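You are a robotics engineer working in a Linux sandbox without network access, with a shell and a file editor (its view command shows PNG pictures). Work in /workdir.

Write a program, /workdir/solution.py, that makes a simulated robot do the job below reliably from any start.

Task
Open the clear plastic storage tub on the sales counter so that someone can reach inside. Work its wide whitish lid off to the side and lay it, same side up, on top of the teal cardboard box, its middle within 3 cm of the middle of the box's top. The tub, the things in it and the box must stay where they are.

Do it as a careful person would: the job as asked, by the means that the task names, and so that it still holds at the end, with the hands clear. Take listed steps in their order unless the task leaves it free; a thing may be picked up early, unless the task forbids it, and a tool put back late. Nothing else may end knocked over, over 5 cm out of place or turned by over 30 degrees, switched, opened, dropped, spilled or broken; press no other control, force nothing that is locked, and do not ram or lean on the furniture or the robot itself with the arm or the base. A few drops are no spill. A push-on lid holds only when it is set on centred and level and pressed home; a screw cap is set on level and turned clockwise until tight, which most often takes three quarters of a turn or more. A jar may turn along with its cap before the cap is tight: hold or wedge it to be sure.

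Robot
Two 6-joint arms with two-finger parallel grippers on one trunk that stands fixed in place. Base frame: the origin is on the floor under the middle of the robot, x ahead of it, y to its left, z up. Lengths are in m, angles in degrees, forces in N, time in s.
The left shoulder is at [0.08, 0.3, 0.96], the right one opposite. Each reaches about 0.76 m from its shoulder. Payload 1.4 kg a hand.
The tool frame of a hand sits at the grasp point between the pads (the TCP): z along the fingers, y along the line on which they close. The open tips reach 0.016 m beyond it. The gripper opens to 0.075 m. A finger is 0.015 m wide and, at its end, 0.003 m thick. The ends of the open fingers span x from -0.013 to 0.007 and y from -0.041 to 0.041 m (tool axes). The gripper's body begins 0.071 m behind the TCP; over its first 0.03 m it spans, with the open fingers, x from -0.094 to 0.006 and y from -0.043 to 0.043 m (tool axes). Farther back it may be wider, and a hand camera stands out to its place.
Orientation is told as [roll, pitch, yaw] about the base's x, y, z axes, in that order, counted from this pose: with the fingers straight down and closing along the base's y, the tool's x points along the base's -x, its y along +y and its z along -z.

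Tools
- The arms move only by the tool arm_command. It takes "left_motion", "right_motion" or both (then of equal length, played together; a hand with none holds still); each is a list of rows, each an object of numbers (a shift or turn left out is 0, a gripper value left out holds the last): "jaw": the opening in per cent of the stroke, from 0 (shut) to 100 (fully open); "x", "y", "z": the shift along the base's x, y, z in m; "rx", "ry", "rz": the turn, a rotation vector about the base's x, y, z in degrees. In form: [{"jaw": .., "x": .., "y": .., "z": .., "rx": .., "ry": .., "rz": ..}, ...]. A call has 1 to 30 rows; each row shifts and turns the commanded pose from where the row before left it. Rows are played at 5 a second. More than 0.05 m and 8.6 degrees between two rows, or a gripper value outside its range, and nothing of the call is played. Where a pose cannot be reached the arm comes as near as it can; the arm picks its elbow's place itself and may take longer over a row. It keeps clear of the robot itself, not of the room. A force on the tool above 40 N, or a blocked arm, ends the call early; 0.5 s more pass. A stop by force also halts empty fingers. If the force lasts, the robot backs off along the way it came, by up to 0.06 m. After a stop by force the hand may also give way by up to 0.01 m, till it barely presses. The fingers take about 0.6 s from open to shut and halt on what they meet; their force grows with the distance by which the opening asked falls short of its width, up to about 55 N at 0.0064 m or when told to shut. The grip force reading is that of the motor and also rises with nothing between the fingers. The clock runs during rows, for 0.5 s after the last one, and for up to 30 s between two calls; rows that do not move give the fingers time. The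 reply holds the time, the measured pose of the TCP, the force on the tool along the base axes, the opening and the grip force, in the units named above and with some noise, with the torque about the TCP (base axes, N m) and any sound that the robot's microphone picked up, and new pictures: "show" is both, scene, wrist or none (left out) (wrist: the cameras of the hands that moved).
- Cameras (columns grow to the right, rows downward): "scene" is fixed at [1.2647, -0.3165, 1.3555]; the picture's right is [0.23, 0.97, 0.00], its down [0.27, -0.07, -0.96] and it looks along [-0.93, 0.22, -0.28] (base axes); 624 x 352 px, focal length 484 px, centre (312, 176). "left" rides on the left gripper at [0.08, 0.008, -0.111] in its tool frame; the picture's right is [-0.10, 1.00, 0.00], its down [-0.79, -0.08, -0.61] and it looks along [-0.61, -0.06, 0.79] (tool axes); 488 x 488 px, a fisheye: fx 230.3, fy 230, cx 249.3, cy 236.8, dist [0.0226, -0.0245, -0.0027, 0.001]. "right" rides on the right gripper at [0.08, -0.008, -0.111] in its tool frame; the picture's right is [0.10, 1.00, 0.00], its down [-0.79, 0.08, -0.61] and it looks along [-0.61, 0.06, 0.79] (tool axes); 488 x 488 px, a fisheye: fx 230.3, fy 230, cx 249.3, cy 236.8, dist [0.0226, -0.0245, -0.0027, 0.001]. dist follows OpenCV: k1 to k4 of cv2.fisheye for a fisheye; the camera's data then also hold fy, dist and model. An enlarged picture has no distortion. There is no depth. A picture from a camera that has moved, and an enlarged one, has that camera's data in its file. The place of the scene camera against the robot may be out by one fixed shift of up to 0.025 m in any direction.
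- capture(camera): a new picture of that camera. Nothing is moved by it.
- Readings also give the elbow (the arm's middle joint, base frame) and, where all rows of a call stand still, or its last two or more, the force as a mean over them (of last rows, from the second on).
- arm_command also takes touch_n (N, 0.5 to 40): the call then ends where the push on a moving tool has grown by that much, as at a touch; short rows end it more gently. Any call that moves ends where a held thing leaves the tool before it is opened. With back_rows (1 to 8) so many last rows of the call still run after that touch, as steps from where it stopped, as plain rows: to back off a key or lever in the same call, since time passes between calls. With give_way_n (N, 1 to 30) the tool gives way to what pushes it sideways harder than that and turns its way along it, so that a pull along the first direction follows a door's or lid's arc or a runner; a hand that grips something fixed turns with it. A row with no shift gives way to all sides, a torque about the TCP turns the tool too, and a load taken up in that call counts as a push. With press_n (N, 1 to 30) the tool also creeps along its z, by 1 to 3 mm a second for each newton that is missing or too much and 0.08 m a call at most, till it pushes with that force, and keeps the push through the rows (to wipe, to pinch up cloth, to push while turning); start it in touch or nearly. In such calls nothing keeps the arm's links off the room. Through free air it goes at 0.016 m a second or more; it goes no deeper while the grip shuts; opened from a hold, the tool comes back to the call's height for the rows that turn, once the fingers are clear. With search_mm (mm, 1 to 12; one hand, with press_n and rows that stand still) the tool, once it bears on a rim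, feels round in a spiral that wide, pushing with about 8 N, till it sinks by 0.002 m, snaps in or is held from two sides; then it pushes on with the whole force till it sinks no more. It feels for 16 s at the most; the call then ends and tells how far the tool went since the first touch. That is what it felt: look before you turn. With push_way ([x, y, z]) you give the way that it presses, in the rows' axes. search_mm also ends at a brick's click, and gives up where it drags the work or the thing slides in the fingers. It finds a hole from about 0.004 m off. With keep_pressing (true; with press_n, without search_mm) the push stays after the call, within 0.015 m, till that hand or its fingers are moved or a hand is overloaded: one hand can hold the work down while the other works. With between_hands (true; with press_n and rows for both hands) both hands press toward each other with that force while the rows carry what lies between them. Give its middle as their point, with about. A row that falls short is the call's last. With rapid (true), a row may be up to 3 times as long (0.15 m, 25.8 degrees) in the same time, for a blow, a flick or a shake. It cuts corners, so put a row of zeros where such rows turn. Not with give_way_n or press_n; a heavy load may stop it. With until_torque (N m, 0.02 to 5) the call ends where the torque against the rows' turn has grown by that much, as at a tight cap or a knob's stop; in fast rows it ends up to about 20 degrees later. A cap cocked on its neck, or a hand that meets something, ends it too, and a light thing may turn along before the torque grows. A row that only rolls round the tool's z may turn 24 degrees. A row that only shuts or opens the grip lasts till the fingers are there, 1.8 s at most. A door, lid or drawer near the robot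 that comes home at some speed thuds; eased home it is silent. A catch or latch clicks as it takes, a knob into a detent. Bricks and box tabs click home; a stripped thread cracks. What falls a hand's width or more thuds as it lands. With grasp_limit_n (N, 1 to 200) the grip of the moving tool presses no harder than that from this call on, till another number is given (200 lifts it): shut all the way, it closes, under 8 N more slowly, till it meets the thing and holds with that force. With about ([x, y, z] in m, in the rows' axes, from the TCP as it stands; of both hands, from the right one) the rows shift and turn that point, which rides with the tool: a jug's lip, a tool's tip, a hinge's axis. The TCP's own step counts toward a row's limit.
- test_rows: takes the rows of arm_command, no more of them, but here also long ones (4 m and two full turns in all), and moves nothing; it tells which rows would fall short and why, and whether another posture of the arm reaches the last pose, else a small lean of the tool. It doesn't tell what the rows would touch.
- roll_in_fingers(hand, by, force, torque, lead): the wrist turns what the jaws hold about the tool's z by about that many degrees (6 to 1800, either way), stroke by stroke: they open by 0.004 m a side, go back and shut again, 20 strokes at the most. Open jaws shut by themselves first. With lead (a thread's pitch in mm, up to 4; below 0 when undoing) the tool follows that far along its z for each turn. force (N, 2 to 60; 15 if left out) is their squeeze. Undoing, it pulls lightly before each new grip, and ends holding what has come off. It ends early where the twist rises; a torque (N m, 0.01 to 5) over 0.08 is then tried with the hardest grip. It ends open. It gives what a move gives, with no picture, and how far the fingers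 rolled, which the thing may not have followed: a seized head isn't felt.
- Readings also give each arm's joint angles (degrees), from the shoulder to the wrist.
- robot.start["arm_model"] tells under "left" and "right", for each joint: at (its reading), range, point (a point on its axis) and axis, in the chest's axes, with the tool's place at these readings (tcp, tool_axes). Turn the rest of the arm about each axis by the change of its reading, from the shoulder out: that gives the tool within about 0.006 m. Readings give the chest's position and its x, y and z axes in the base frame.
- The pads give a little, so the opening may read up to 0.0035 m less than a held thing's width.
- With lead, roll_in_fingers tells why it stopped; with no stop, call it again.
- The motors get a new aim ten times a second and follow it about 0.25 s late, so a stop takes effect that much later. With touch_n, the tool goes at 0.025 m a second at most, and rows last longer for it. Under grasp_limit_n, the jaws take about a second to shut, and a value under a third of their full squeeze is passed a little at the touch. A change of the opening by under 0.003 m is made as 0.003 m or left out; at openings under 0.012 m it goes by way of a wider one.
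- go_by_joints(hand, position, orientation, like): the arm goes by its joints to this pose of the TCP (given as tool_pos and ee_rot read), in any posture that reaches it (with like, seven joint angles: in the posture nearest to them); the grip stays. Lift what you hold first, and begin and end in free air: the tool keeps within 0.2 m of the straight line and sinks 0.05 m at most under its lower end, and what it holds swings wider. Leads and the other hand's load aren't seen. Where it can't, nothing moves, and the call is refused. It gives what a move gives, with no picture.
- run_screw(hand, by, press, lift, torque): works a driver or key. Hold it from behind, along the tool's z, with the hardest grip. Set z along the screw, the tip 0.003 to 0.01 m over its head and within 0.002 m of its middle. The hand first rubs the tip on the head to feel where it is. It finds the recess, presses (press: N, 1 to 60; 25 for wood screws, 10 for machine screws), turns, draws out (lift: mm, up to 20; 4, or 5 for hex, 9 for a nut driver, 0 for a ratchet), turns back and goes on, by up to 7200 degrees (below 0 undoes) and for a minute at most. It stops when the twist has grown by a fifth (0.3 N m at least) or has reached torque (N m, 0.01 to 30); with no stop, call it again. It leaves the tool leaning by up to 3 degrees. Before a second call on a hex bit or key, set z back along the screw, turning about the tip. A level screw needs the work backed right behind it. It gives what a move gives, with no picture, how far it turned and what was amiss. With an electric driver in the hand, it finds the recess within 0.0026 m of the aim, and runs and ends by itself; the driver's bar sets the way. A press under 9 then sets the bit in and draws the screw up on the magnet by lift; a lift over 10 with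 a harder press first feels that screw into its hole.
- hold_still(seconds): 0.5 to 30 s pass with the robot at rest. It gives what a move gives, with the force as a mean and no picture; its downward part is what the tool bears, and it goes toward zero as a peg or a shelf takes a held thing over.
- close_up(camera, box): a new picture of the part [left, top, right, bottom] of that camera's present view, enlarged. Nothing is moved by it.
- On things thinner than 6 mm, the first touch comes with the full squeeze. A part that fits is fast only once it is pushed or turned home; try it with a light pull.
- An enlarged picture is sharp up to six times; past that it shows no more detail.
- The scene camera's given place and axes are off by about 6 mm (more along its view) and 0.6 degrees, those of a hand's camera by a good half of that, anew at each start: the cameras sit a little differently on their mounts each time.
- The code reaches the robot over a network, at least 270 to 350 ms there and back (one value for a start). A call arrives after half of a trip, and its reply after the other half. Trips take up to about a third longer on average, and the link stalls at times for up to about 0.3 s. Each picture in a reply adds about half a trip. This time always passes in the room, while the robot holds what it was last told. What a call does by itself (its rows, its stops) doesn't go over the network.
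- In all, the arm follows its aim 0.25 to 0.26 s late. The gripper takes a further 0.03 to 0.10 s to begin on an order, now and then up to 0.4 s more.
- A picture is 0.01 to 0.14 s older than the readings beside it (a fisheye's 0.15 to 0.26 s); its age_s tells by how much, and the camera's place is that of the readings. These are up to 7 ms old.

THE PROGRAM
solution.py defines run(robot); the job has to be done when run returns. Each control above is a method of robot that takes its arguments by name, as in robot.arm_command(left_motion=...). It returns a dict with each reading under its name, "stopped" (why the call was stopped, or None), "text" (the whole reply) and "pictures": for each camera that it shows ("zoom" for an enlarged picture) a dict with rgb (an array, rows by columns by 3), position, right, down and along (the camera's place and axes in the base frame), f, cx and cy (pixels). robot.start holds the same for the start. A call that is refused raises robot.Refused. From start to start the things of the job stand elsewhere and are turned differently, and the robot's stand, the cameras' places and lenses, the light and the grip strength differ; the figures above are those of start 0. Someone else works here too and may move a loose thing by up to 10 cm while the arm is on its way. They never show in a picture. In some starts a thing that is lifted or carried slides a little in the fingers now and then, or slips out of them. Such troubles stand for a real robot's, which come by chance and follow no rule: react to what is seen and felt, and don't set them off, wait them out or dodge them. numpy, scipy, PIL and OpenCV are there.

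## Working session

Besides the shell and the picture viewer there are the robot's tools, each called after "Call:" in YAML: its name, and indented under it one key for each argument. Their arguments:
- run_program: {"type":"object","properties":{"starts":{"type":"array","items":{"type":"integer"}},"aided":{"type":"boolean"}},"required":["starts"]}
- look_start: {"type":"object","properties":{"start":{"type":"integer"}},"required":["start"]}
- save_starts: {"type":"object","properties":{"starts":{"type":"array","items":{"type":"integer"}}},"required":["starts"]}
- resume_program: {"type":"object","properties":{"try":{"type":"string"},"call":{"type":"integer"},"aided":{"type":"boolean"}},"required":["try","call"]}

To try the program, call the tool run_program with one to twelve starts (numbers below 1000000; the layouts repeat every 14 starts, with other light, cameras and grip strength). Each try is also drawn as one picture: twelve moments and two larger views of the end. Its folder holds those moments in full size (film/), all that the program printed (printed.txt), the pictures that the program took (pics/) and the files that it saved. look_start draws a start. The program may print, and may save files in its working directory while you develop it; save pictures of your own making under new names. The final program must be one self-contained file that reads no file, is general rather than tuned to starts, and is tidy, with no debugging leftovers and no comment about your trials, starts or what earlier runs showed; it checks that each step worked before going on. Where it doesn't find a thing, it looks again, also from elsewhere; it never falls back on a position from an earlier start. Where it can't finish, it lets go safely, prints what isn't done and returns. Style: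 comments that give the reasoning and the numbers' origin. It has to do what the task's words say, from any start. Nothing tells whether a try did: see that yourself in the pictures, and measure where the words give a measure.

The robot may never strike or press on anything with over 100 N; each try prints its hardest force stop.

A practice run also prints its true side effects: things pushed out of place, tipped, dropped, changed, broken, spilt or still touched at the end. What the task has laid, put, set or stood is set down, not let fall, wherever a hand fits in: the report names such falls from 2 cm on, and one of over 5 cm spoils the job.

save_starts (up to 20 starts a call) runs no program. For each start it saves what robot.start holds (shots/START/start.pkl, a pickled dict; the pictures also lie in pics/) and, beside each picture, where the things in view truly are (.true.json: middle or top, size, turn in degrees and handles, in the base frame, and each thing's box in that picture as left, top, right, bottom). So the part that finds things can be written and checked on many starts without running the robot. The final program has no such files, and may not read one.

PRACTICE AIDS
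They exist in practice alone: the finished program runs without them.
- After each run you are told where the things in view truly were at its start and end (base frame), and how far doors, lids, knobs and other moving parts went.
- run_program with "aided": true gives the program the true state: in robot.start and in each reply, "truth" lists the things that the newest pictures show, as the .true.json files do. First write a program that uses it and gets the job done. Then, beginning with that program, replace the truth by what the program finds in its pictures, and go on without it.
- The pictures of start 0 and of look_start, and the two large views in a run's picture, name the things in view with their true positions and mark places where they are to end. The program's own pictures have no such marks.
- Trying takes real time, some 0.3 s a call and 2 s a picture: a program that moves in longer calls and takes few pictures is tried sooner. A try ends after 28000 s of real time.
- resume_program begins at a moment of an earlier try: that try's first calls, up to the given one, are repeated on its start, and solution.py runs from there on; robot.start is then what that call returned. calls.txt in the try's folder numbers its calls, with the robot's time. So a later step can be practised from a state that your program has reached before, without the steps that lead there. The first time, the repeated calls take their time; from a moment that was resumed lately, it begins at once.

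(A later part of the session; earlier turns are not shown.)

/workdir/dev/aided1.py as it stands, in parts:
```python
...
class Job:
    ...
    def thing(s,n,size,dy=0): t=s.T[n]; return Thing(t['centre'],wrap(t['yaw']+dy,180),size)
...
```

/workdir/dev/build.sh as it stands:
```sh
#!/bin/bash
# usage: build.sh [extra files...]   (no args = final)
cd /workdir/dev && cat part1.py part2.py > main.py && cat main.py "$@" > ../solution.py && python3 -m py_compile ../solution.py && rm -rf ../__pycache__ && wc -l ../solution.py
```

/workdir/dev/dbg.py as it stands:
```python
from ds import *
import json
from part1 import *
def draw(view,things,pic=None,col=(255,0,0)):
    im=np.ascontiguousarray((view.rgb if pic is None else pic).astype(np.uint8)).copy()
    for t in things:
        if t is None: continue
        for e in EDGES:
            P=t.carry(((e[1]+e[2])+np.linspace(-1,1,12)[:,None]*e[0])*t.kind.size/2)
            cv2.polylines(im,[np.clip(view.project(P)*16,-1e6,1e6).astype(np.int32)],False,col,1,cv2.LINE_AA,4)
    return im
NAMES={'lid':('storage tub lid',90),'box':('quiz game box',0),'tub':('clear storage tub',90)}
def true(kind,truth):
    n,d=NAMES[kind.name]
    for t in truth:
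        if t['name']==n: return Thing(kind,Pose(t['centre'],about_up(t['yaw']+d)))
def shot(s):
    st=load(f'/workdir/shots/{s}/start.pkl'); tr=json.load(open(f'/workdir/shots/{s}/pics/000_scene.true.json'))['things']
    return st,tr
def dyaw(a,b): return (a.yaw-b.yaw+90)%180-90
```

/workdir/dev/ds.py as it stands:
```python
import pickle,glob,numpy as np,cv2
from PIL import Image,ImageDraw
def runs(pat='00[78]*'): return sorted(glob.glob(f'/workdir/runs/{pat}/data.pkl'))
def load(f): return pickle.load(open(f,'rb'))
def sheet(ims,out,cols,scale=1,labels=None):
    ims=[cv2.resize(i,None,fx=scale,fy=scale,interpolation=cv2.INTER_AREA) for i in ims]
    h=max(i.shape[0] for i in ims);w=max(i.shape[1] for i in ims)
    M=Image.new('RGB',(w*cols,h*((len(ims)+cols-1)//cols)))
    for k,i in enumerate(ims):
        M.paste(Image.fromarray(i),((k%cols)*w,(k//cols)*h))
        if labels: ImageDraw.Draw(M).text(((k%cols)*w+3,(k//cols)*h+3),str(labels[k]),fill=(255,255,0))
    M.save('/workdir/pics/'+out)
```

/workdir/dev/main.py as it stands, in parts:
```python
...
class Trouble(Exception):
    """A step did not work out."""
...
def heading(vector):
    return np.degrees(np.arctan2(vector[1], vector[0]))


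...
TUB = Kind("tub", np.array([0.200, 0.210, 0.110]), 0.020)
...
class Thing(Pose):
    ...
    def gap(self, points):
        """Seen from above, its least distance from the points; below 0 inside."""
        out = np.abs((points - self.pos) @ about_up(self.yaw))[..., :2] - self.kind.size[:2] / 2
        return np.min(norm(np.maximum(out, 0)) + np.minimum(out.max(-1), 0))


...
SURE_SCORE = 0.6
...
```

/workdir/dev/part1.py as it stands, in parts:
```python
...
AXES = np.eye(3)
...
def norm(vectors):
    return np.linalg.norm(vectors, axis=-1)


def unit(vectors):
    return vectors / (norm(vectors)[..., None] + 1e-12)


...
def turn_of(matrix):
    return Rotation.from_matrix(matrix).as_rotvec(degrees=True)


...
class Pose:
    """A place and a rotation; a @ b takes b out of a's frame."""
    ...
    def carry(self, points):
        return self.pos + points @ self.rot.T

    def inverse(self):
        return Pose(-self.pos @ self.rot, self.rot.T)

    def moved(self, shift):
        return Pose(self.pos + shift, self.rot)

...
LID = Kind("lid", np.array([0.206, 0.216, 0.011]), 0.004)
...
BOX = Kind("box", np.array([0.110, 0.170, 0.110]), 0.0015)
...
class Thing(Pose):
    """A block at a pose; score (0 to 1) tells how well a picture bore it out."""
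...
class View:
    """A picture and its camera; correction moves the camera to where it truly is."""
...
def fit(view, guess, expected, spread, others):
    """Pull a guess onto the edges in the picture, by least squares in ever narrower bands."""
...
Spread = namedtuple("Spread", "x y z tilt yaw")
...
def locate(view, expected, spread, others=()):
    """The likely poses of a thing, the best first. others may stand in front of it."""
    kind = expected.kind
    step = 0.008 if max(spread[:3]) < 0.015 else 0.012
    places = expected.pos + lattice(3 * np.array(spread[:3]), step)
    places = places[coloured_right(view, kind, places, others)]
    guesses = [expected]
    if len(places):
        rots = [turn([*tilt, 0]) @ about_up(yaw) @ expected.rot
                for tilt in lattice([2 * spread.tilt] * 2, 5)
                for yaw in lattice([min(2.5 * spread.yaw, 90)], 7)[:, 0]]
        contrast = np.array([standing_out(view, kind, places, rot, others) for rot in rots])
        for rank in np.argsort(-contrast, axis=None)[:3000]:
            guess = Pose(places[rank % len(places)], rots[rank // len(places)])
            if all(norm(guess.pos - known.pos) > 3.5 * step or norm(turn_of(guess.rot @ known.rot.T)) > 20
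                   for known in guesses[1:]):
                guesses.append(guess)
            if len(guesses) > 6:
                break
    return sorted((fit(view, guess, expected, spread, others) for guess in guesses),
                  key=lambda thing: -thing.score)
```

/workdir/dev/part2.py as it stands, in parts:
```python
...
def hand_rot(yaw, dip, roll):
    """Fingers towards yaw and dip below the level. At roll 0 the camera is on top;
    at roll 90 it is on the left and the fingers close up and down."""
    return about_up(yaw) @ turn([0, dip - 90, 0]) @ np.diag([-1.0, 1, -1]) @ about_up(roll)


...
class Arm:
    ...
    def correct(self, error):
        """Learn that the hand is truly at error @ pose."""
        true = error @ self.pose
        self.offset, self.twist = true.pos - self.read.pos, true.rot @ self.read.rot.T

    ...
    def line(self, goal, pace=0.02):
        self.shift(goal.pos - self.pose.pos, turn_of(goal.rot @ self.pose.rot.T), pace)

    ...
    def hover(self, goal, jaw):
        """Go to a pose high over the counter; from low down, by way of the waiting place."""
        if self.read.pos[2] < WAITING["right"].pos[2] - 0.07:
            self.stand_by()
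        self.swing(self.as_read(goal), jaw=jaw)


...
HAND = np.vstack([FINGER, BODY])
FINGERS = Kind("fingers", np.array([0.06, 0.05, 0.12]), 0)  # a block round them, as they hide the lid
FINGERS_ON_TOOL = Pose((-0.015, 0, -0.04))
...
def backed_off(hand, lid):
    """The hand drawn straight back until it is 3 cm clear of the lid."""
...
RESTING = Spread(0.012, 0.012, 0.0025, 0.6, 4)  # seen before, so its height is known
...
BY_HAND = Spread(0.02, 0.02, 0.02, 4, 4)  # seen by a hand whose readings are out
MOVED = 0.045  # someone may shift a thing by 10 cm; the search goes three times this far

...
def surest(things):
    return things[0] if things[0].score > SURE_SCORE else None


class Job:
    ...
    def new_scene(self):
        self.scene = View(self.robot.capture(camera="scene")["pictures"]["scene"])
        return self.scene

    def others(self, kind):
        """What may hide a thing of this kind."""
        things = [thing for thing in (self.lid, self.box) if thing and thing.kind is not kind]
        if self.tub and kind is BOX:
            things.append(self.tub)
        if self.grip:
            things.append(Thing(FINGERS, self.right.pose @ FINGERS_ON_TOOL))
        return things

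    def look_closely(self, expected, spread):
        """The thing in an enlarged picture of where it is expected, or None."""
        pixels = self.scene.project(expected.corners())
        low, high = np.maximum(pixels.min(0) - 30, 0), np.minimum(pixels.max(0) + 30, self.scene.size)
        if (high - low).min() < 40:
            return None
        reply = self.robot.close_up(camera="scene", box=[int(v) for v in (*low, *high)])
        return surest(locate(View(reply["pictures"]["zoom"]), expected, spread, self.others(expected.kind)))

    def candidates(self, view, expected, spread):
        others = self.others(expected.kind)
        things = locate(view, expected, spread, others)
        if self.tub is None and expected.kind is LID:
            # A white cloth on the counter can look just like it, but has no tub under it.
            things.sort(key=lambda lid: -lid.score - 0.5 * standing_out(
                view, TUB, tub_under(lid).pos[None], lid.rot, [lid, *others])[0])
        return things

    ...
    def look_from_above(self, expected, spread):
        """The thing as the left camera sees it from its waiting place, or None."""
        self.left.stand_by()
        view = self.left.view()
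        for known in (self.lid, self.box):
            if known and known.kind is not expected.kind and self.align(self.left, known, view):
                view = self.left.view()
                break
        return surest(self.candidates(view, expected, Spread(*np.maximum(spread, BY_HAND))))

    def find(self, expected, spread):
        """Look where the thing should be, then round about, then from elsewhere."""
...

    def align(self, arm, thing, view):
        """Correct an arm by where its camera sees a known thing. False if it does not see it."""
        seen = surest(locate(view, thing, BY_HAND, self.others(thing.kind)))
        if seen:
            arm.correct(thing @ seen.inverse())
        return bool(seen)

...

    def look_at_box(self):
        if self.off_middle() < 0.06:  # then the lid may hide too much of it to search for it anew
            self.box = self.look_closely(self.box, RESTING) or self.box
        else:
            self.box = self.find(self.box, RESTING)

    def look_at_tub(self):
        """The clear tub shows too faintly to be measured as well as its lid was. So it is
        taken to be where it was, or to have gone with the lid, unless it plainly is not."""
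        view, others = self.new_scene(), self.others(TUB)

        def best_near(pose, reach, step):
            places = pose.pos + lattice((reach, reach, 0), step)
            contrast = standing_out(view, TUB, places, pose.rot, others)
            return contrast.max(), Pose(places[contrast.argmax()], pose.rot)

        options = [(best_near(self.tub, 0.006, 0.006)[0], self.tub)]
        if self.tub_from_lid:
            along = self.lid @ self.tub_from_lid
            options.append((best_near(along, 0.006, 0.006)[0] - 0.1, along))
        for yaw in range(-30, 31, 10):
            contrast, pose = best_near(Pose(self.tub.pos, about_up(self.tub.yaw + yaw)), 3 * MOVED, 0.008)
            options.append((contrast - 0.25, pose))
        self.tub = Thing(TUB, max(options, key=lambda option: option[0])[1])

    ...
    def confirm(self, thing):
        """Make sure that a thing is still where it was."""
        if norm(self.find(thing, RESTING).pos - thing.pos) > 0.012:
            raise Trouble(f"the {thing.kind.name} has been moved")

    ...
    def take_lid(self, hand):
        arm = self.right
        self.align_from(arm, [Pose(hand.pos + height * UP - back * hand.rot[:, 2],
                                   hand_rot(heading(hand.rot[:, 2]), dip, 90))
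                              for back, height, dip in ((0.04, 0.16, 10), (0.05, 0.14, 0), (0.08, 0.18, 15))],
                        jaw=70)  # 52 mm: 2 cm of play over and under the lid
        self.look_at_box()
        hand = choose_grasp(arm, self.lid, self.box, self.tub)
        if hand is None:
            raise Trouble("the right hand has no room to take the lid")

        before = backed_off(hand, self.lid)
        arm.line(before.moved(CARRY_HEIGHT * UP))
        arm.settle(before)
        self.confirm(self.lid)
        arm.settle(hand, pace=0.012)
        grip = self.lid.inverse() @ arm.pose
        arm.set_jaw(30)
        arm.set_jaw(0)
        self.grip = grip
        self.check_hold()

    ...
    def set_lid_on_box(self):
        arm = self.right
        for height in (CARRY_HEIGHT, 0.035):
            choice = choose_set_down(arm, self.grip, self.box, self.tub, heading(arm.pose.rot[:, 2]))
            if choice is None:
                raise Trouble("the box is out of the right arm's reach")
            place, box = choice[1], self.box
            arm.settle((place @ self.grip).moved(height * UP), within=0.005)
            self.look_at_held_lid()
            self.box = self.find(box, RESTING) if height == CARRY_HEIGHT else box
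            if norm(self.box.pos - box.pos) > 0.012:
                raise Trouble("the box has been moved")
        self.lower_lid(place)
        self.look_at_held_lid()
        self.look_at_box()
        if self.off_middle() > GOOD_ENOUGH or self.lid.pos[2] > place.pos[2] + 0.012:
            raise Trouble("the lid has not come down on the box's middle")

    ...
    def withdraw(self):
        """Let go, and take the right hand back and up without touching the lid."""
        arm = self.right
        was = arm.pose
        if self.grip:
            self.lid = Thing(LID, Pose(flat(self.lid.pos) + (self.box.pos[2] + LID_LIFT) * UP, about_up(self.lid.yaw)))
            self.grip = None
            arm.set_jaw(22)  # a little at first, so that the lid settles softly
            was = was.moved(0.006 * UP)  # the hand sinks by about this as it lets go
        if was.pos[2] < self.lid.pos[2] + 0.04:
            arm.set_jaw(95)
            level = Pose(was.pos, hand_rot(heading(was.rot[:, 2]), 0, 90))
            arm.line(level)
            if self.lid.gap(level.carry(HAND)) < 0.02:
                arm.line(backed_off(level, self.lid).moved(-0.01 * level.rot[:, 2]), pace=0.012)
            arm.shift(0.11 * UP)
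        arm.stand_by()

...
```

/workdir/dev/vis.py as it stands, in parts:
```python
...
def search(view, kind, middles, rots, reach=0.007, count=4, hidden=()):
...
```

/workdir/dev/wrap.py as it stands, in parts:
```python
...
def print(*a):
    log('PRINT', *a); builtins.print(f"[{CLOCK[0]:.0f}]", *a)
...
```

View /workdir/pics/t15.png

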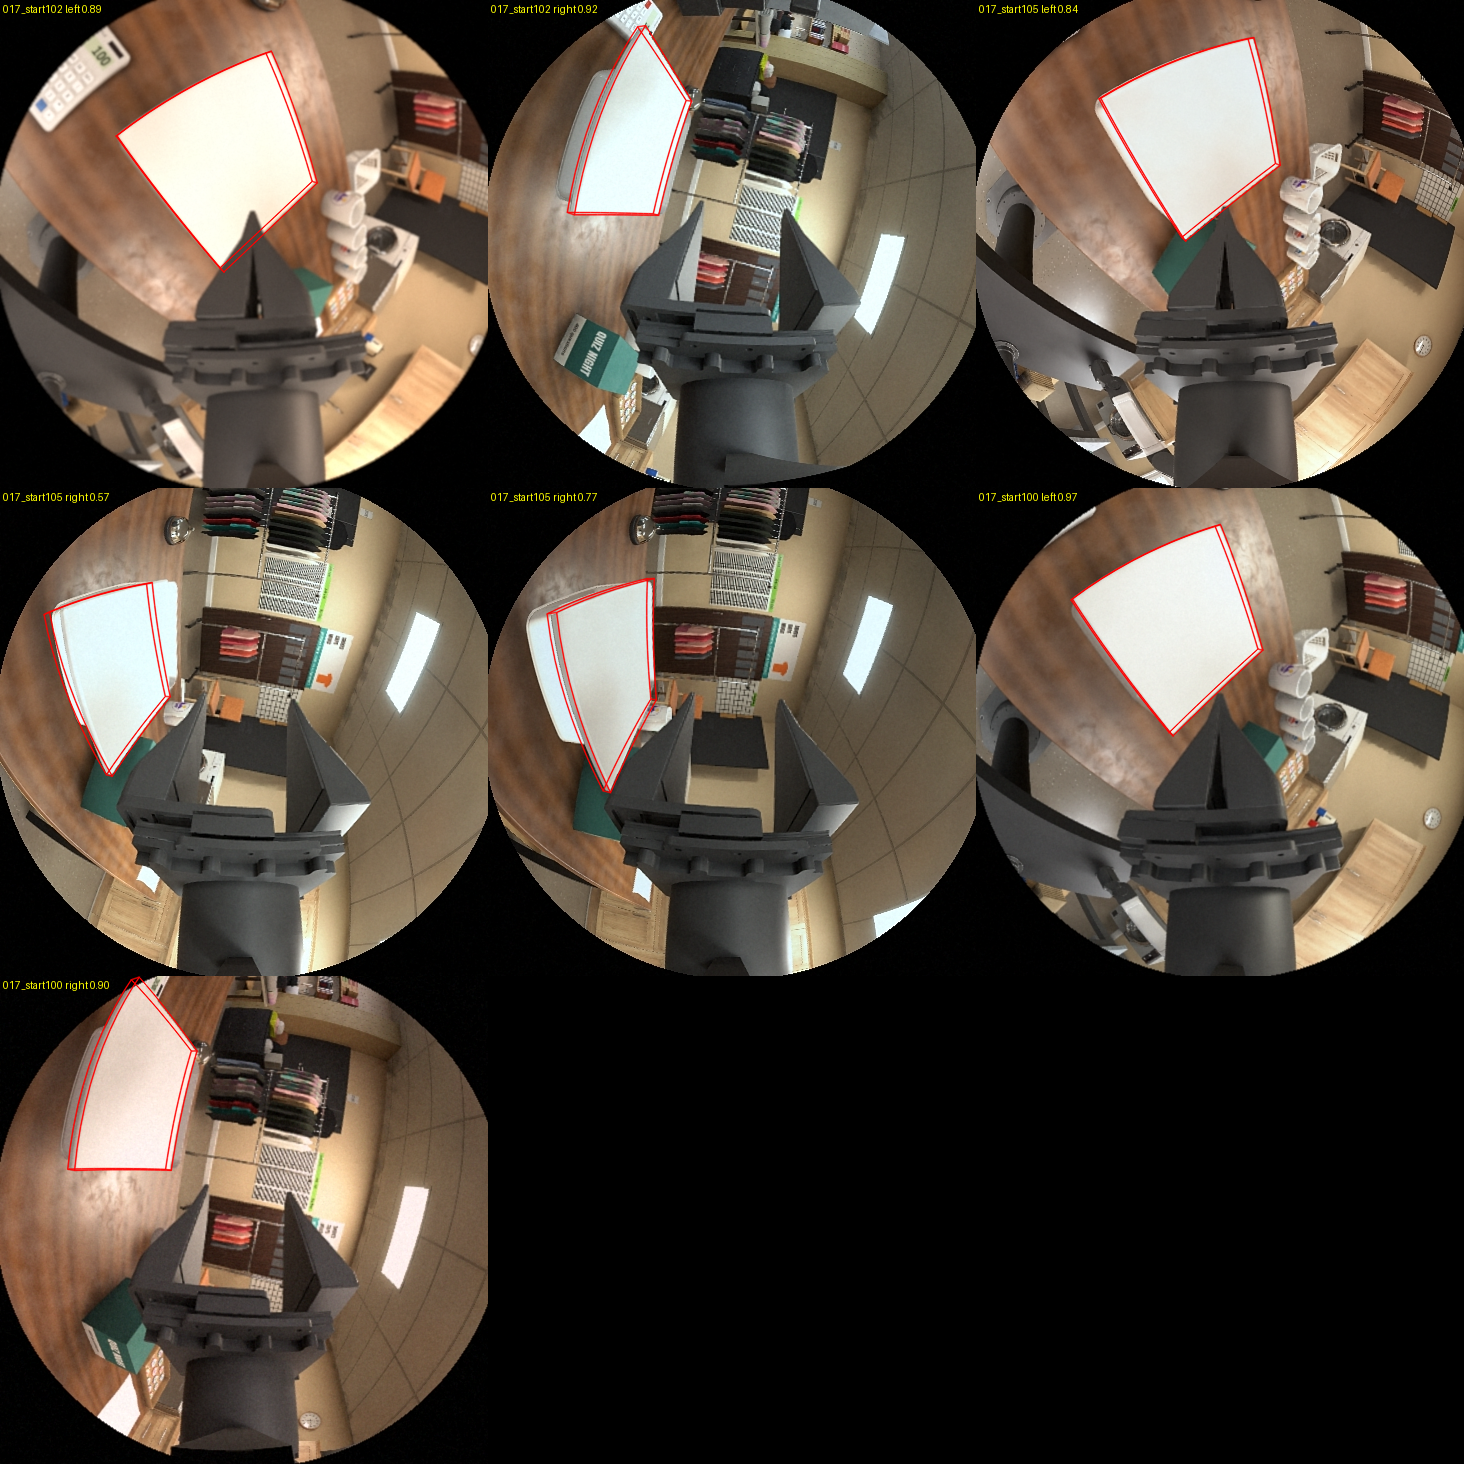

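```bash
cd /workdir/dev && python3 - <<'E'
s=open('part1.py').read()
old=s[s.index('        for rank in np.argsort(-contrast, axis=None)[:3000]:'):s.index('    return sorted((fit(view, guess')]
new='''        ranks = np.argsort(-contrast, axis=None)[:3000]
        spots, turns = places[ranks % len(places)], ranks // len(places)
        # Some guesses far apart, against look-alikes; then some close by, against false edges.
        apart = np.array([[norm(turn_of(a @ b.T)) for b in rots] for a in rots])
        chosen = [0]
        for distance, angle in [(3.5 * step, 20)] * 5 + [(1.2 * step, 6)] * 8:
            alike = (norm(spots[:, None] - spots[chosen]) < distance) & (apart[turns][:, turns[chosen]] < angle)
            chosen += list(np.nonzero(~alike.any(1))[0][:1])
        guesses += [Pose(spots[k], rots[turns[k]]) for k in chosen]
'''
s=s.replace(old,new)
open('part1.py','w').write(s)
E
cp part1.py /tmp/part1_new.py
cat > t16.py <<'E'
# hand-camera alignment test set
import sys,time
from dbg import *
np.set_printoptions(precision=1,suppress=True,linewidth=200)
def cases():
    for f in runs('01[34]*')+runs('00[78]*'):
        for tag,r in load(f):
            if tag in('start',) or not (tag in('lhover','rhover') or tag[0].isdigit()): continue
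            h='left' if tag=='lhover' else 'right'
            if h not in r['pictures']: continue
            yield f.split('/')[-2]+' '+tag,r['pictures'][h],r['truth']
    for f in runs('01[5-9]*')+runs('02*'):
        for n,who,pics,tr in load(f):
            for h in('left','right'):
                if h in pics and 'align_from' in who: yield f.split('/')[-2]+' '+h+str(n),pics[h],list(tr.values())
if __name__=='__main__':
    rng=np.random.default_rng(int(sys.argv[1])); pat=sys.argv[2] if len(sys.argv)>2 else ''
    import re
    for name,pic,tr in cases():
        if not re.search(pat,name): continue
        lid=true(LID,tr); box=true(BOX,tr)
        if lid is None: continue
        v=View(pic); out=[]; t0=time.time()
        for k in range(3):
            d=unit(rng.normal(size=3))*0.03*(k>0)
            out.append(locate(v,Thing(LID,lid.moved(d)),Spread(0.02,0.02,0.02,4,4),[Thing(BOX,box.moved(d))] if box else [])[0])
        b=max(out,key=lambda t:t.score); e=lid@b.inverse()
        cam=np.array(pic['position']); 
        print(f'{name:32s}',' '.join(f'{t.score:.2f}/{norm(t.pos-b.pos)*1000:.0f}' for t in out),'twist',turn_of(e.rot),'cam',(e.carry(cam)-cam)*1000,f'{(time.time()-t0)/3:.1f}s','  <<<' if max(norm(t.pos-b.pos) for t in out)>0.005 else '')
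E
(OMP_NUM_THREADS=1 python3 t16.py 1 '^01[34]' > /tmp/a.txt &  OMP_NUM_THREADS=1 python3 t16.py 1 '^(00|01[5-9])' > /tmp/b.txt; wait); cat /tmp/a.txt /tmp/b.txt
```

```text
014_start13 25_20_90             0.86/0 0.85/1 0.85/1 twist [-4.7  0.4  0.7] cam [ -4.9   4.6 -15.1] 0.9s 
014_start13 25_0_90              0.80/0 0.78/0 0.79/0 twist [-4.4 -0.1 -0.3] cam [ -1.9   4.1 -20. ] 1.0s 
014_start13 45_15_90             0.96/0 0.96/0 0.95/0 twist [-3.6  0.2  0.3] cam [ -3.    1.8 -13. ] 0.9s 
014_start13 25_25_60             0.86/0 0.85/0 0.86/0 twist [-3.8  0.3  0.7] cam [ -2.6  -4.2 -13.9] 1.0s 
014_start13 25_0_90              0.95/0 0.93/0 0.94/0 twist [-4.4 -0.  -0.2] cam [ -0.5   2.7 -18.6] 0.9s 
014_start4 25_20_90              0.94/0 0.94/0 0.93/0 twist [-3.4  1.3  3.1] cam [  0.5  -6.2 -13.8] 0.9s 
014_start4 25_0_90               0.92/0 0.90/0 0.90/0 twist [-4.1  0.4  2.4] cam [  4.7  -5.  -16.7] 1.0s 
014_start4 5_20_90               0.90/0 0.88/0 0.90/0 twist [-3.6  1.9  3.1] cam [  1.8  -4.2 -16.6] 1.0s 
014_start4 45_15_90              0.88/0 0.86/0 0.87/0 twist [-2.7  1.   3.3] cam [ 2.  -9.3 -9.4] 1.1s 
014_start4 25_25_60              0.90/0 0.89/0 0.90/0 twist [-3.2  1.8  3.2] cam [  1.7 -11.5  -9.8] 1.0s 
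014_start4 25_0_90               0.95/0 0.94/0 0.94/0 twist [-4.3  0.5  2.8] cam [  5.8  -6.3 -16.6] 1.1s 
014_start7 25_20_90              0.97/0 0.96/0 0.96/0 twist [-1.7 -1.3  0.5] cam [-3.2  3.2 -3.9] 0.9s 
014_start7 25_0_90               0.96/0 0.95/0 0.95/0 twist [-1.8 -1.4 -0.3] cam [-2.9  2.1 -4. ] 0.9s 
014_start7 5_20_90               0.96/0 0.95/0 0.95/0 twist [-1.5 -0.7  0.4] cam [-2.7  1.9 -3.4] 1.0s 
014_start7 45_15_90              0.98/0 0.97/0 0.97/0 twist [-1.6 -1.7  0.3] cam [-2.7  3.8 -3.4] 1.0s 
014_start7 25_25_60              0.98/0 0.97/0 0.97/0 twist [-1.6 -1.4  0.4] cam [-1.7  1.4 -2.9] 0.9s 
014_start7 25_0_90               0.97/0 0.96/0 0.96/0 twist [-1.8 -1.5 -0.3] cam [-3.2  1.5 -4.2] 1.0s 
014_start9 25_40_90              0.88/0 0.86/0 0.87/0 twist [-7.8 -2.9  3.1] cam [ -9.7   5.8 -24.2] 0.9s 
014_start9 25_20_90              0.91/0 0.91/0 0.90/0 twist [-8.5 -2.7  0.8] cam [ -5.1   9.2 -27.4] 0.9s 
014_start9 25_0_90               0.89/0 0.89/0 0.89/0 twist [-8.2 -2.3 -1.5] cam [ -0.1   9.8 -26.3] 0.8s 
014_start9 5_20_90               0.91/0 0.91/0 0.90/0 twist [-9.  -1.5  0.8] cam [ -8.2   7.2 -27.5] 1.0s 
014_start9 45_15_90              0.93/0 0.92/0 0.93/0 twist [-7.2 -3.6  0.5] cam [ -1.2  11.9 -23.1] 1.0s 
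014_start9 45_45_30              0.92/0 0.92/0 0.91/0 twist [-6.7 -3.9  3.8] cam [ 7.3  2.  -8.7] 0.9s 
014_start9 25_25_60              0.91/0 0.91/0 0.90/0 twist [-8.5 -3.   1.5] cam [ -2.1   0.9 -21.2] 0.9s 
014_start9 25_0_90               0.93/0 0.93/0 0.92/0 twist [-8.3 -2.2 -1.3] cam [  1.    6.5 -25.8] 0.9s 
007_start0 lhover                0.92/0 0.91/0 0.91/0 twist [-1.3  1.9  1.1] cam [ 1.2 11.1 -4.5] 0.8s 
007_start0 rhover                0.92/0 0.90/0 0.90/0 twist [ 1.   0.2 -0.6] cam [-0.3  0.3  5.1] 0.8s 
007_start7 lhover                0.94/0 0.93/0 0.93/0 twist [-2.8  2.4  2.5] cam [-1.6 13.3 -2.8] 0.8s 
007_start7 rhover                0.80/1 0.80/0 0.80/0 twist [-4.2  1.1 -1.5] cam [ 8.6  3.6 -6.7] 0.9s 
008_start1 lhover                0.88/1 0.88/0 0.88/0 twist [ 6.   0.3 -1.6] cam [ 7.3 -7.5 18.1] 1.0s 
008_start1 rhover                0.91/0 0.90/0 0.89/0 twist [0.8 1.7 0.5] cam [-4.4  2.3 -2.9] 0.9s 
008_start10 lhover               0.89/0 0.88/0 0.88/0 twist [ 0.3  2.5 -0.2] cam [  9.2  -2.1 -12.8] 1.0s 
008_start10 rhover               0.79/0 0.79/0 0.79/0 twist [-1.9 -0.4 -1.8] cam [-0.3 -3.2  0.9] 0.8s 
008_start11 lhover               0.89/0 0.87/0 0.88/0 twist [1.2 2.4 1.2] cam [ 2.7 -5.4 -3.6] 1.0s 
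008_start11 rhover               0.98/0 0.97/0 0.97/0 twist [ 1.1 -0.6 -0.9] cam [-0.7 -3.5  3. ] 0.8s 
008_start12 lhover               0.89/0 0.88/0 0.88/0 twist [-5.2  4.3  5.2] cam [ -9.8  10.7 -17.2] 1.0s 
008_start12 rhover               0.88/0 0.86/1 0.87/0 twist [1.1 1.1 0. ] cam [-0.6 -2.2  5.1] 0.7s 
008_start13 lhover               0.94/0 0.93/0 0.93/0 twist [ 0.4 -0.8  1.7] cam [-5.3 -3.5  3.6] 0.9s 
008_start13 rhover               0.96/0 0.94/0 0.95/0 twist [-4.3  0.3 -0.4] cam [  4.7   0.9 -18.2] 0.9s 
008_start2 lhover                0.94/0 0.93/0 0.94/0 twist [ 0.4 -2.9 -0.3] cam [-12.2   1.2   9.6] 0.8s 
008_start3 lhover                0.94/0 0.93/0 0.93/0 twist [-0.5 -0.4  3. ] cam [-9.5  1.2 -0.3] 1.0s 
008_start3 rhover                0.92/0 0.90/0 0.90/0 twist [-3.4  0.9  0.9] cam [ 11.9 -10.2 -11.9] 0.9s 
008_start4 lhover                0.86/0 0.84/0 0.84/0 twist [ 5.   2.2 -0.5] cam [ 5.9 -6.8 -2.7] 0.9s 
008_start4 rhover                0.88/0 0.88/0 0.88/0 twist [-5.5  0.5  2.3] cam [  9.9 -14.7 -19.3] 0.9s 
008_start5 lhover                0.96/0 0.95/0 0.94/0 twist [ 0.3 -4.4  0.2] cam [-16.1  -1.1  13.4] 0.8s 
008_start6 lhover                0.91/0 0.90/0 0.90/0 twist [ 2.1  0.7 -0. ] cam [ 0.4 -3.4  1.7] 0.9s 
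008_start6 rhover                0.78/1 0.77/1 0.78/0 twist [-0.2  1.7 -1.4] cam [ 8.3 -8.1 -1.7] 0.8s 
008_start8 lhover                0.91/0 0.91/0 0.89/0 twist [-1.   2.5  1.8] cam [-5.3  6.1 -8.9] 1.0s 
008_start8 rhover                0.94/0 0.92/0 0.92/0 twist [-0.5 -1.6 -0.9] cam [-6.1 -2.   6.3] 0.8s 
008_start9 lhover                0.93/0 0.92/0 0.91/0 twist [-0.7  1.   2.2] cam [-8.4  3.9 -5.1] 0.9s 
008_start9 rhover                0.93/0 0.93/0 0.92/0 twist [-9.2 -2.6 -2.7] cam [  9.4   3.8 -27.3] 0.8s 
015_start0 left11                0.94/0 0.93/0 0.93/0 twist [-0.7  1.3  0.1] cam [ 1.7  6.8 -3.1] 1.0s 
015_start0 left36                0.93/0 0.91/0 0.92/0 twist [-0.6  1.6 -0. ] cam [ 4.2  7.8 -3.9] 0.9s 
015_start0 right66               0.98/0 0.97/0 0.97/0 twist [ 1.2  0.3 -1. ] cam [0.  3.1 4.7] 0.9s 
016_start0 left11                0.94/0 0.93/0 0.92/0 twist [-0.5  1.4 -0. ] cam [ 2.6  6.6 -3.9] 0.9s 
016_start1 left11                0.87/0 0.86/0 0.86/1 twist [ 6.  -0.7 -1.9] cam [ 4.7 -8.3 15.9] 1.0s 
017_start100 left11              0.97/0 0.98/0 0.97/0 twist [ 0.6 -3.3 -1. ] cam [ -4.4 -12.2   8.7] 1.1s 
017_start100 right41             0.90/0 0.90/0 0.88/0 twist [-1.3  1.6 -2.3] cam [ -2.3   6.6 -10.9] 1.0s 
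017_start101 left11              0.96/0 0.95/0 0.94/0 twist [-0.6 -0.3  2.8] cam [-5.2 -5.2  0.5] 0.9s 
017_start101 right41             0.92/0 0.92/0 0.90/0 twist [-2.7  0.5  0.8] cam [ 2.2 -5.9 -9.8] 1.1s 
017_start102 left11              0.89/0 0.88/0 0.89/0 twist [ 6.   2.  -1.4] cam [ 7.1 -7.6  5.2] 1.1s 
017_start102 right40             0.92/0 0.92/0 0.92/0 twist [-4.3  0.2  2.6] cam [  0.1 -13.2 -19.3] 1.1s 
017_start103 left11              0.95/0 0.96/0 0.94/0 twist [ 0.6 -4.3 -0.2] cam [-13.8  -0.1  18.1] 1.0s 
017_start103 right40             0.93/0 0.92/0 0.92/0 twist [-1.2 -0.4  1.7] cam [-9.6 -0.7 -7.4] 1.1s 
017_start105 left11              0.84/0 0.69/11 0.69/11 twist [-1.9  2.3  1.8] cam [-2.8  7.9 -3.7] 1.0s   <<<
017_start105 right40             0.58/12 0.71/0 0.58/31 twist [-1.8  4.6  0.1] cam [14.5  4.4  7.7] 0.9s   <<<
017_start105 right45             0.77/0 0.76/0 0.76/0 twist [-2.5  2.  -1.1] cam [ 6.5  6.7 -1. ] 0.9s 
017_start110 left11              0.89/0 0.89/0 0.88/0 twist [-4.4  4.3  4.4] cam [ -3.4   8.  -12.1] 0.9s 
017_start110 right40             0.79/6 0.94/0 0.94/0 twist [ 0.6 -1.  -0.6] cam [-3.6  2.2  0.5] 0.9s   <<<
```

```bash
cd /workdir/dev && python3 - <<'E'
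s=open('part1.py').read()
old=s[s.index('    return sorted((fit(view, guess'):]
new='''    things = [fit(view, guess, expected, spread, others) for guess in guesses]
    # One side of the best may still have caught on a false edge: jog it each way.
    best = max(things, key=lambda thing: thing.score)
    things += [fit(view, best.moved(0.014 * way), expected, spread, others) for way in (*AXES, *-AXES)]
    return sorted(things, key=lambda thing: -thing.score)
'''
s=s.replace(old,new)
open('part1.py','w').write(s)
E
(OMP_NUM_THREADS=1 python3 t16.py 2 '^017' > /tmp/a.txt &  OMP_NUM_THREADS=1 python3 t16.py 1 '^017' > /tmp/b.txt; wait); cat /tmp/a.txt /tmp/b.txt
```

```text
017_start100 left11              0.97/0 0.97/0 0.97/0 twist [ 0.6 -3.3 -1. ] cam [ -4.6 -12.1   8.6] 1.1s 
017_start100 right41             0.90/0 0.90/1 0.89/0 twist [-1.3  1.6 -2.3] cam [ -2.3   6.6 -10.9] 1.2s 
017_start101 left11              0.96/0 0.94/0 0.94/0 twist [-0.6 -0.3  2.8] cam [-5.4 -5.   0.2] 1.0s 
017_start101 right41             0.92/0 0.92/0 0.92/0 twist [-2.7  0.5  0.8] cam [ 2.1 -5.8 -9.8] 1.1s 
017_start102 left11              0.89/0 0.89/0 0.89/0 twist [ 6.   2.  -1.4] cam [ 7.1 -7.6  5.2] 1.1s 
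017_start102 right40             0.92/0 0.92/0 0.92/0 twist [-4.3  0.2  2.6] cam [ -0.  -13.  -19.2] 1.1s 
017_start103 left11              0.96/0 0.96/0 0.95/0 twist [ 0.7 -4.2 -0.2] cam [-13.5  -0.2  18.7] 1.0s 
017_start103 right40             0.93/0 0.92/0 0.92/0 twist [-1.2 -0.4  1.7] cam [-9.6 -0.7 -7.4] 1.1s 
017_start105 left11              0.84/0 0.83/0 0.69/11 twist [-1.9  2.3  1.8] cam [-2.8  7.9 -3.7] 1.2s   <<<
017_start105 right40             0.72/0 0.71/0 0.71/0 twist [-1.8  4.6  0.1] cam [14.5  4.4  8. ] 1.1s 
017_start105 right45             0.77/0 0.75/1 0.76/0 twist [-2.5  2.  -1.1] cam [ 6.5  6.7 -1. ] 1.1s 
017_start110 left11              0.89/0 0.89/0 0.89/0 twist [-4.4  4.3  4.4] cam [ -3.4   8.  -12.1] 1.2s 
017_start110 right40             0.95/0 0.94/0 0.94/1 twist [ 0.7 -1.1 -0.6] cam [-3.5  2.1  0.2] 1.1s 
017_start100 left11              0.97/0 0.97/0 0.97/0 twist [ 0.6 -3.3 -1. ] cam [ -4.6 -12.1   8.6] 1.1s 
017_start100 right41             0.90/0 0.88/0 0.89/0 twist [-1.3  1.6 -2.3] cam [ -2.3   6.6 -10.9] 1.2s 
017_start101 left11              0.96/0 0.94/0 0.94/0 twist [-0.6 -0.3  2.8] cam [-5.4 -5.   0.2] 1.1s 
017_start101 right41             0.92/0 0.91/0 0.92/0 twist [-2.7  0.5  0.8] cam [ 2.1 -5.8 -9.7] 1.1s 
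017_start102 left11              0.89/0 0.89/0 0.89/0 twist [ 6.   2.  -1.4] cam [ 7.1 -7.6  5.2] 1.2s 
017_start102 right40             0.92/0 0.92/0 0.91/0 twist [-4.3  0.3  2.7] cam [  0.1 -13.3 -19.2] 1.1s 
017_start103 left11              0.96/0 0.95/0 0.96/0 twist [ 0.6 -4.3 -0.2] cam [-13.9  -0.   18.1] 1.1s 
017_start103 right40             0.93/0 0.92/0 0.92/0 twist [-1.2 -0.4  1.7] cam [-9.6 -0.7 -7.4] 1.2s 
017_start105 left11              0.84/0 0.83/0 0.70/11 twist [-1.9  2.3  1.8] cam [-2.8  7.9 -3.7] 1.2s   <<<
017_start105 right40             0.72/9 0.75/0 0.71/10 twist [-0.9 -0.8  0.4] cam [-4.3  1.  -2.2] 1.1s   <<<
017_start105 right45             0.77/0 0.76/0 0.75/0 twist [-2.5  2.  -1.1] cam [ 6.5  6.7 -1. ] 1.2s 
017_start110 left11              0.89/0 0.89/0 0.88/0 twist [-4.4  4.3  4.4] cam [ -3.4   8.  -12.1] 1.2s 
017_start110 right40             0.95/0 0.93/0 0.94/0 twist [ 0.7 -1.1 -0.6] cam [-3.5  2.1  0.2] 1.0s 
```

```bash
cd /workdir/dev && python3 - <<'E'
s=open('part2.py').read()
def rep(a,b,n=1):
    global s
    assert s.count(a)>=1,a
    s=s.replace(a,b)
old=s[s.index('    def others(self, kind):'):s.index('    def look_closely(')]
rep(old,'''    def others(self, kind, view):
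        """What may hide a thing of this kind."""
        things = [thing for thing in (self.lid, self.box) if thing and thing.kind is not kind]
        if self.tub and kind is BOX:
            things.append(self.tub)
        if view.fisheye is None:
            things += [Thing(FINGERS, arm.pose @ FINGERS_ON_TOOL) for arm in (self.left, self.right)]
        return things

''')
rep('''        reply = self.robot.close_up(camera="scene", box=[int(v) for v in (*low, *high)])
        return surest(locate(View(reply["pictures"]["zoom"]), expected, spread, self.others(expected.kind)))
''','''        view = View(self.robot.close_up(camera="scene", box=[int(v) for v in (*low, *high)])["pictures"]["zoom"])
        return surest(locate(view, expected, spread, self.others(expected.kind, view)))
''')
rep("        others = self.others(expected.kind)\n","        others = self.others(expected.kind, view)\n")
rep("        view, others = self.new_scene(), self.others(TUB)\n","        view = self.new_scene()\n        others = self.others(TUB, view)\n")
old=s[s.index('    def align(self, arm, thing, view):'):s.index('    def look_at_box(')]
rep(old,'''    def align(self, arm, thing, view, to_beat=SURE_SCORE):
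        """Correct an arm by where its camera sees a known thing, if the fit beats a score."""
        seen = locate(view, thing, BY_HAND, self.others(thing.kind, view))[0]
        if seen.score > to_beat:
            arm.correct(thing @ seen.inverse())
        return seen.score

    def align_from(self, arm, places, jaw):
        """Look at the lid from one place after the other until the fit leaves no doubt:
        glare on the tub's wall can pass for more lid, but not from everywhere."""
        best = SURE_SCORE
        for place in filter(arm.reaches, places):
            arm.hover(place, jaw)
            view = arm.view()
            self.confirm(self.lid)
            best = max(best, self.align(arm, self.lid, view, best))
            if best > 0.83:
                break
        if best == SURE_SCORE:
            raise Trouble(f"the {arm.hand} camera does not see the lid")

''')
rep("and self.align(self.left, known, view):","and self.align(self.left, known, view) > SURE_SCORE:")
rep("        if norm(self.find(thing, RESTING).pos - thing.pos) > 0.012:","        if norm(self.find(thing, RESTING).pos - thing.pos) > SHIFTED:")
rep("            if norm(self.box.pos - box.pos) > 0.012:","            if norm(self.box.pos - box.pos) > SHIFTED:")
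rep("MOVED = 0.045 ","SHIFTED = 0.015  # two looks at a thing that stands still differ by less\nMOVED = 0.045 ")
rep('''            level = Pose(was.pos, hand_rot(heading(was.rot[:, 2]), 0, 90))
            arm.line(level)
            if self.lid.gap(level.carry(HAND)) < 0.02:
                arm.line(backed_off(level, self.lid).moved(-0.01 * level.rot[:, 2]), pace=0.012)
''','''            arm.line(was)
            if self.lid.gap(was.carry(HAND)) < 0.02:
                arm.line(backed_off(was, self.lid), pace=0.012)
''')
rep("((0.04, 0.16, 10), (0.05, 0.14, 0), (0.08, 0.18, 15))","((0.04, 0.16, 10), (0, 0.17, 20), (0.05, 0.14, 0), (0.10, 0.12, 0))")
open('part2.py','w').write(s)
E
./build.sh wrap.py
```

```text
1071 ../solution.py
```

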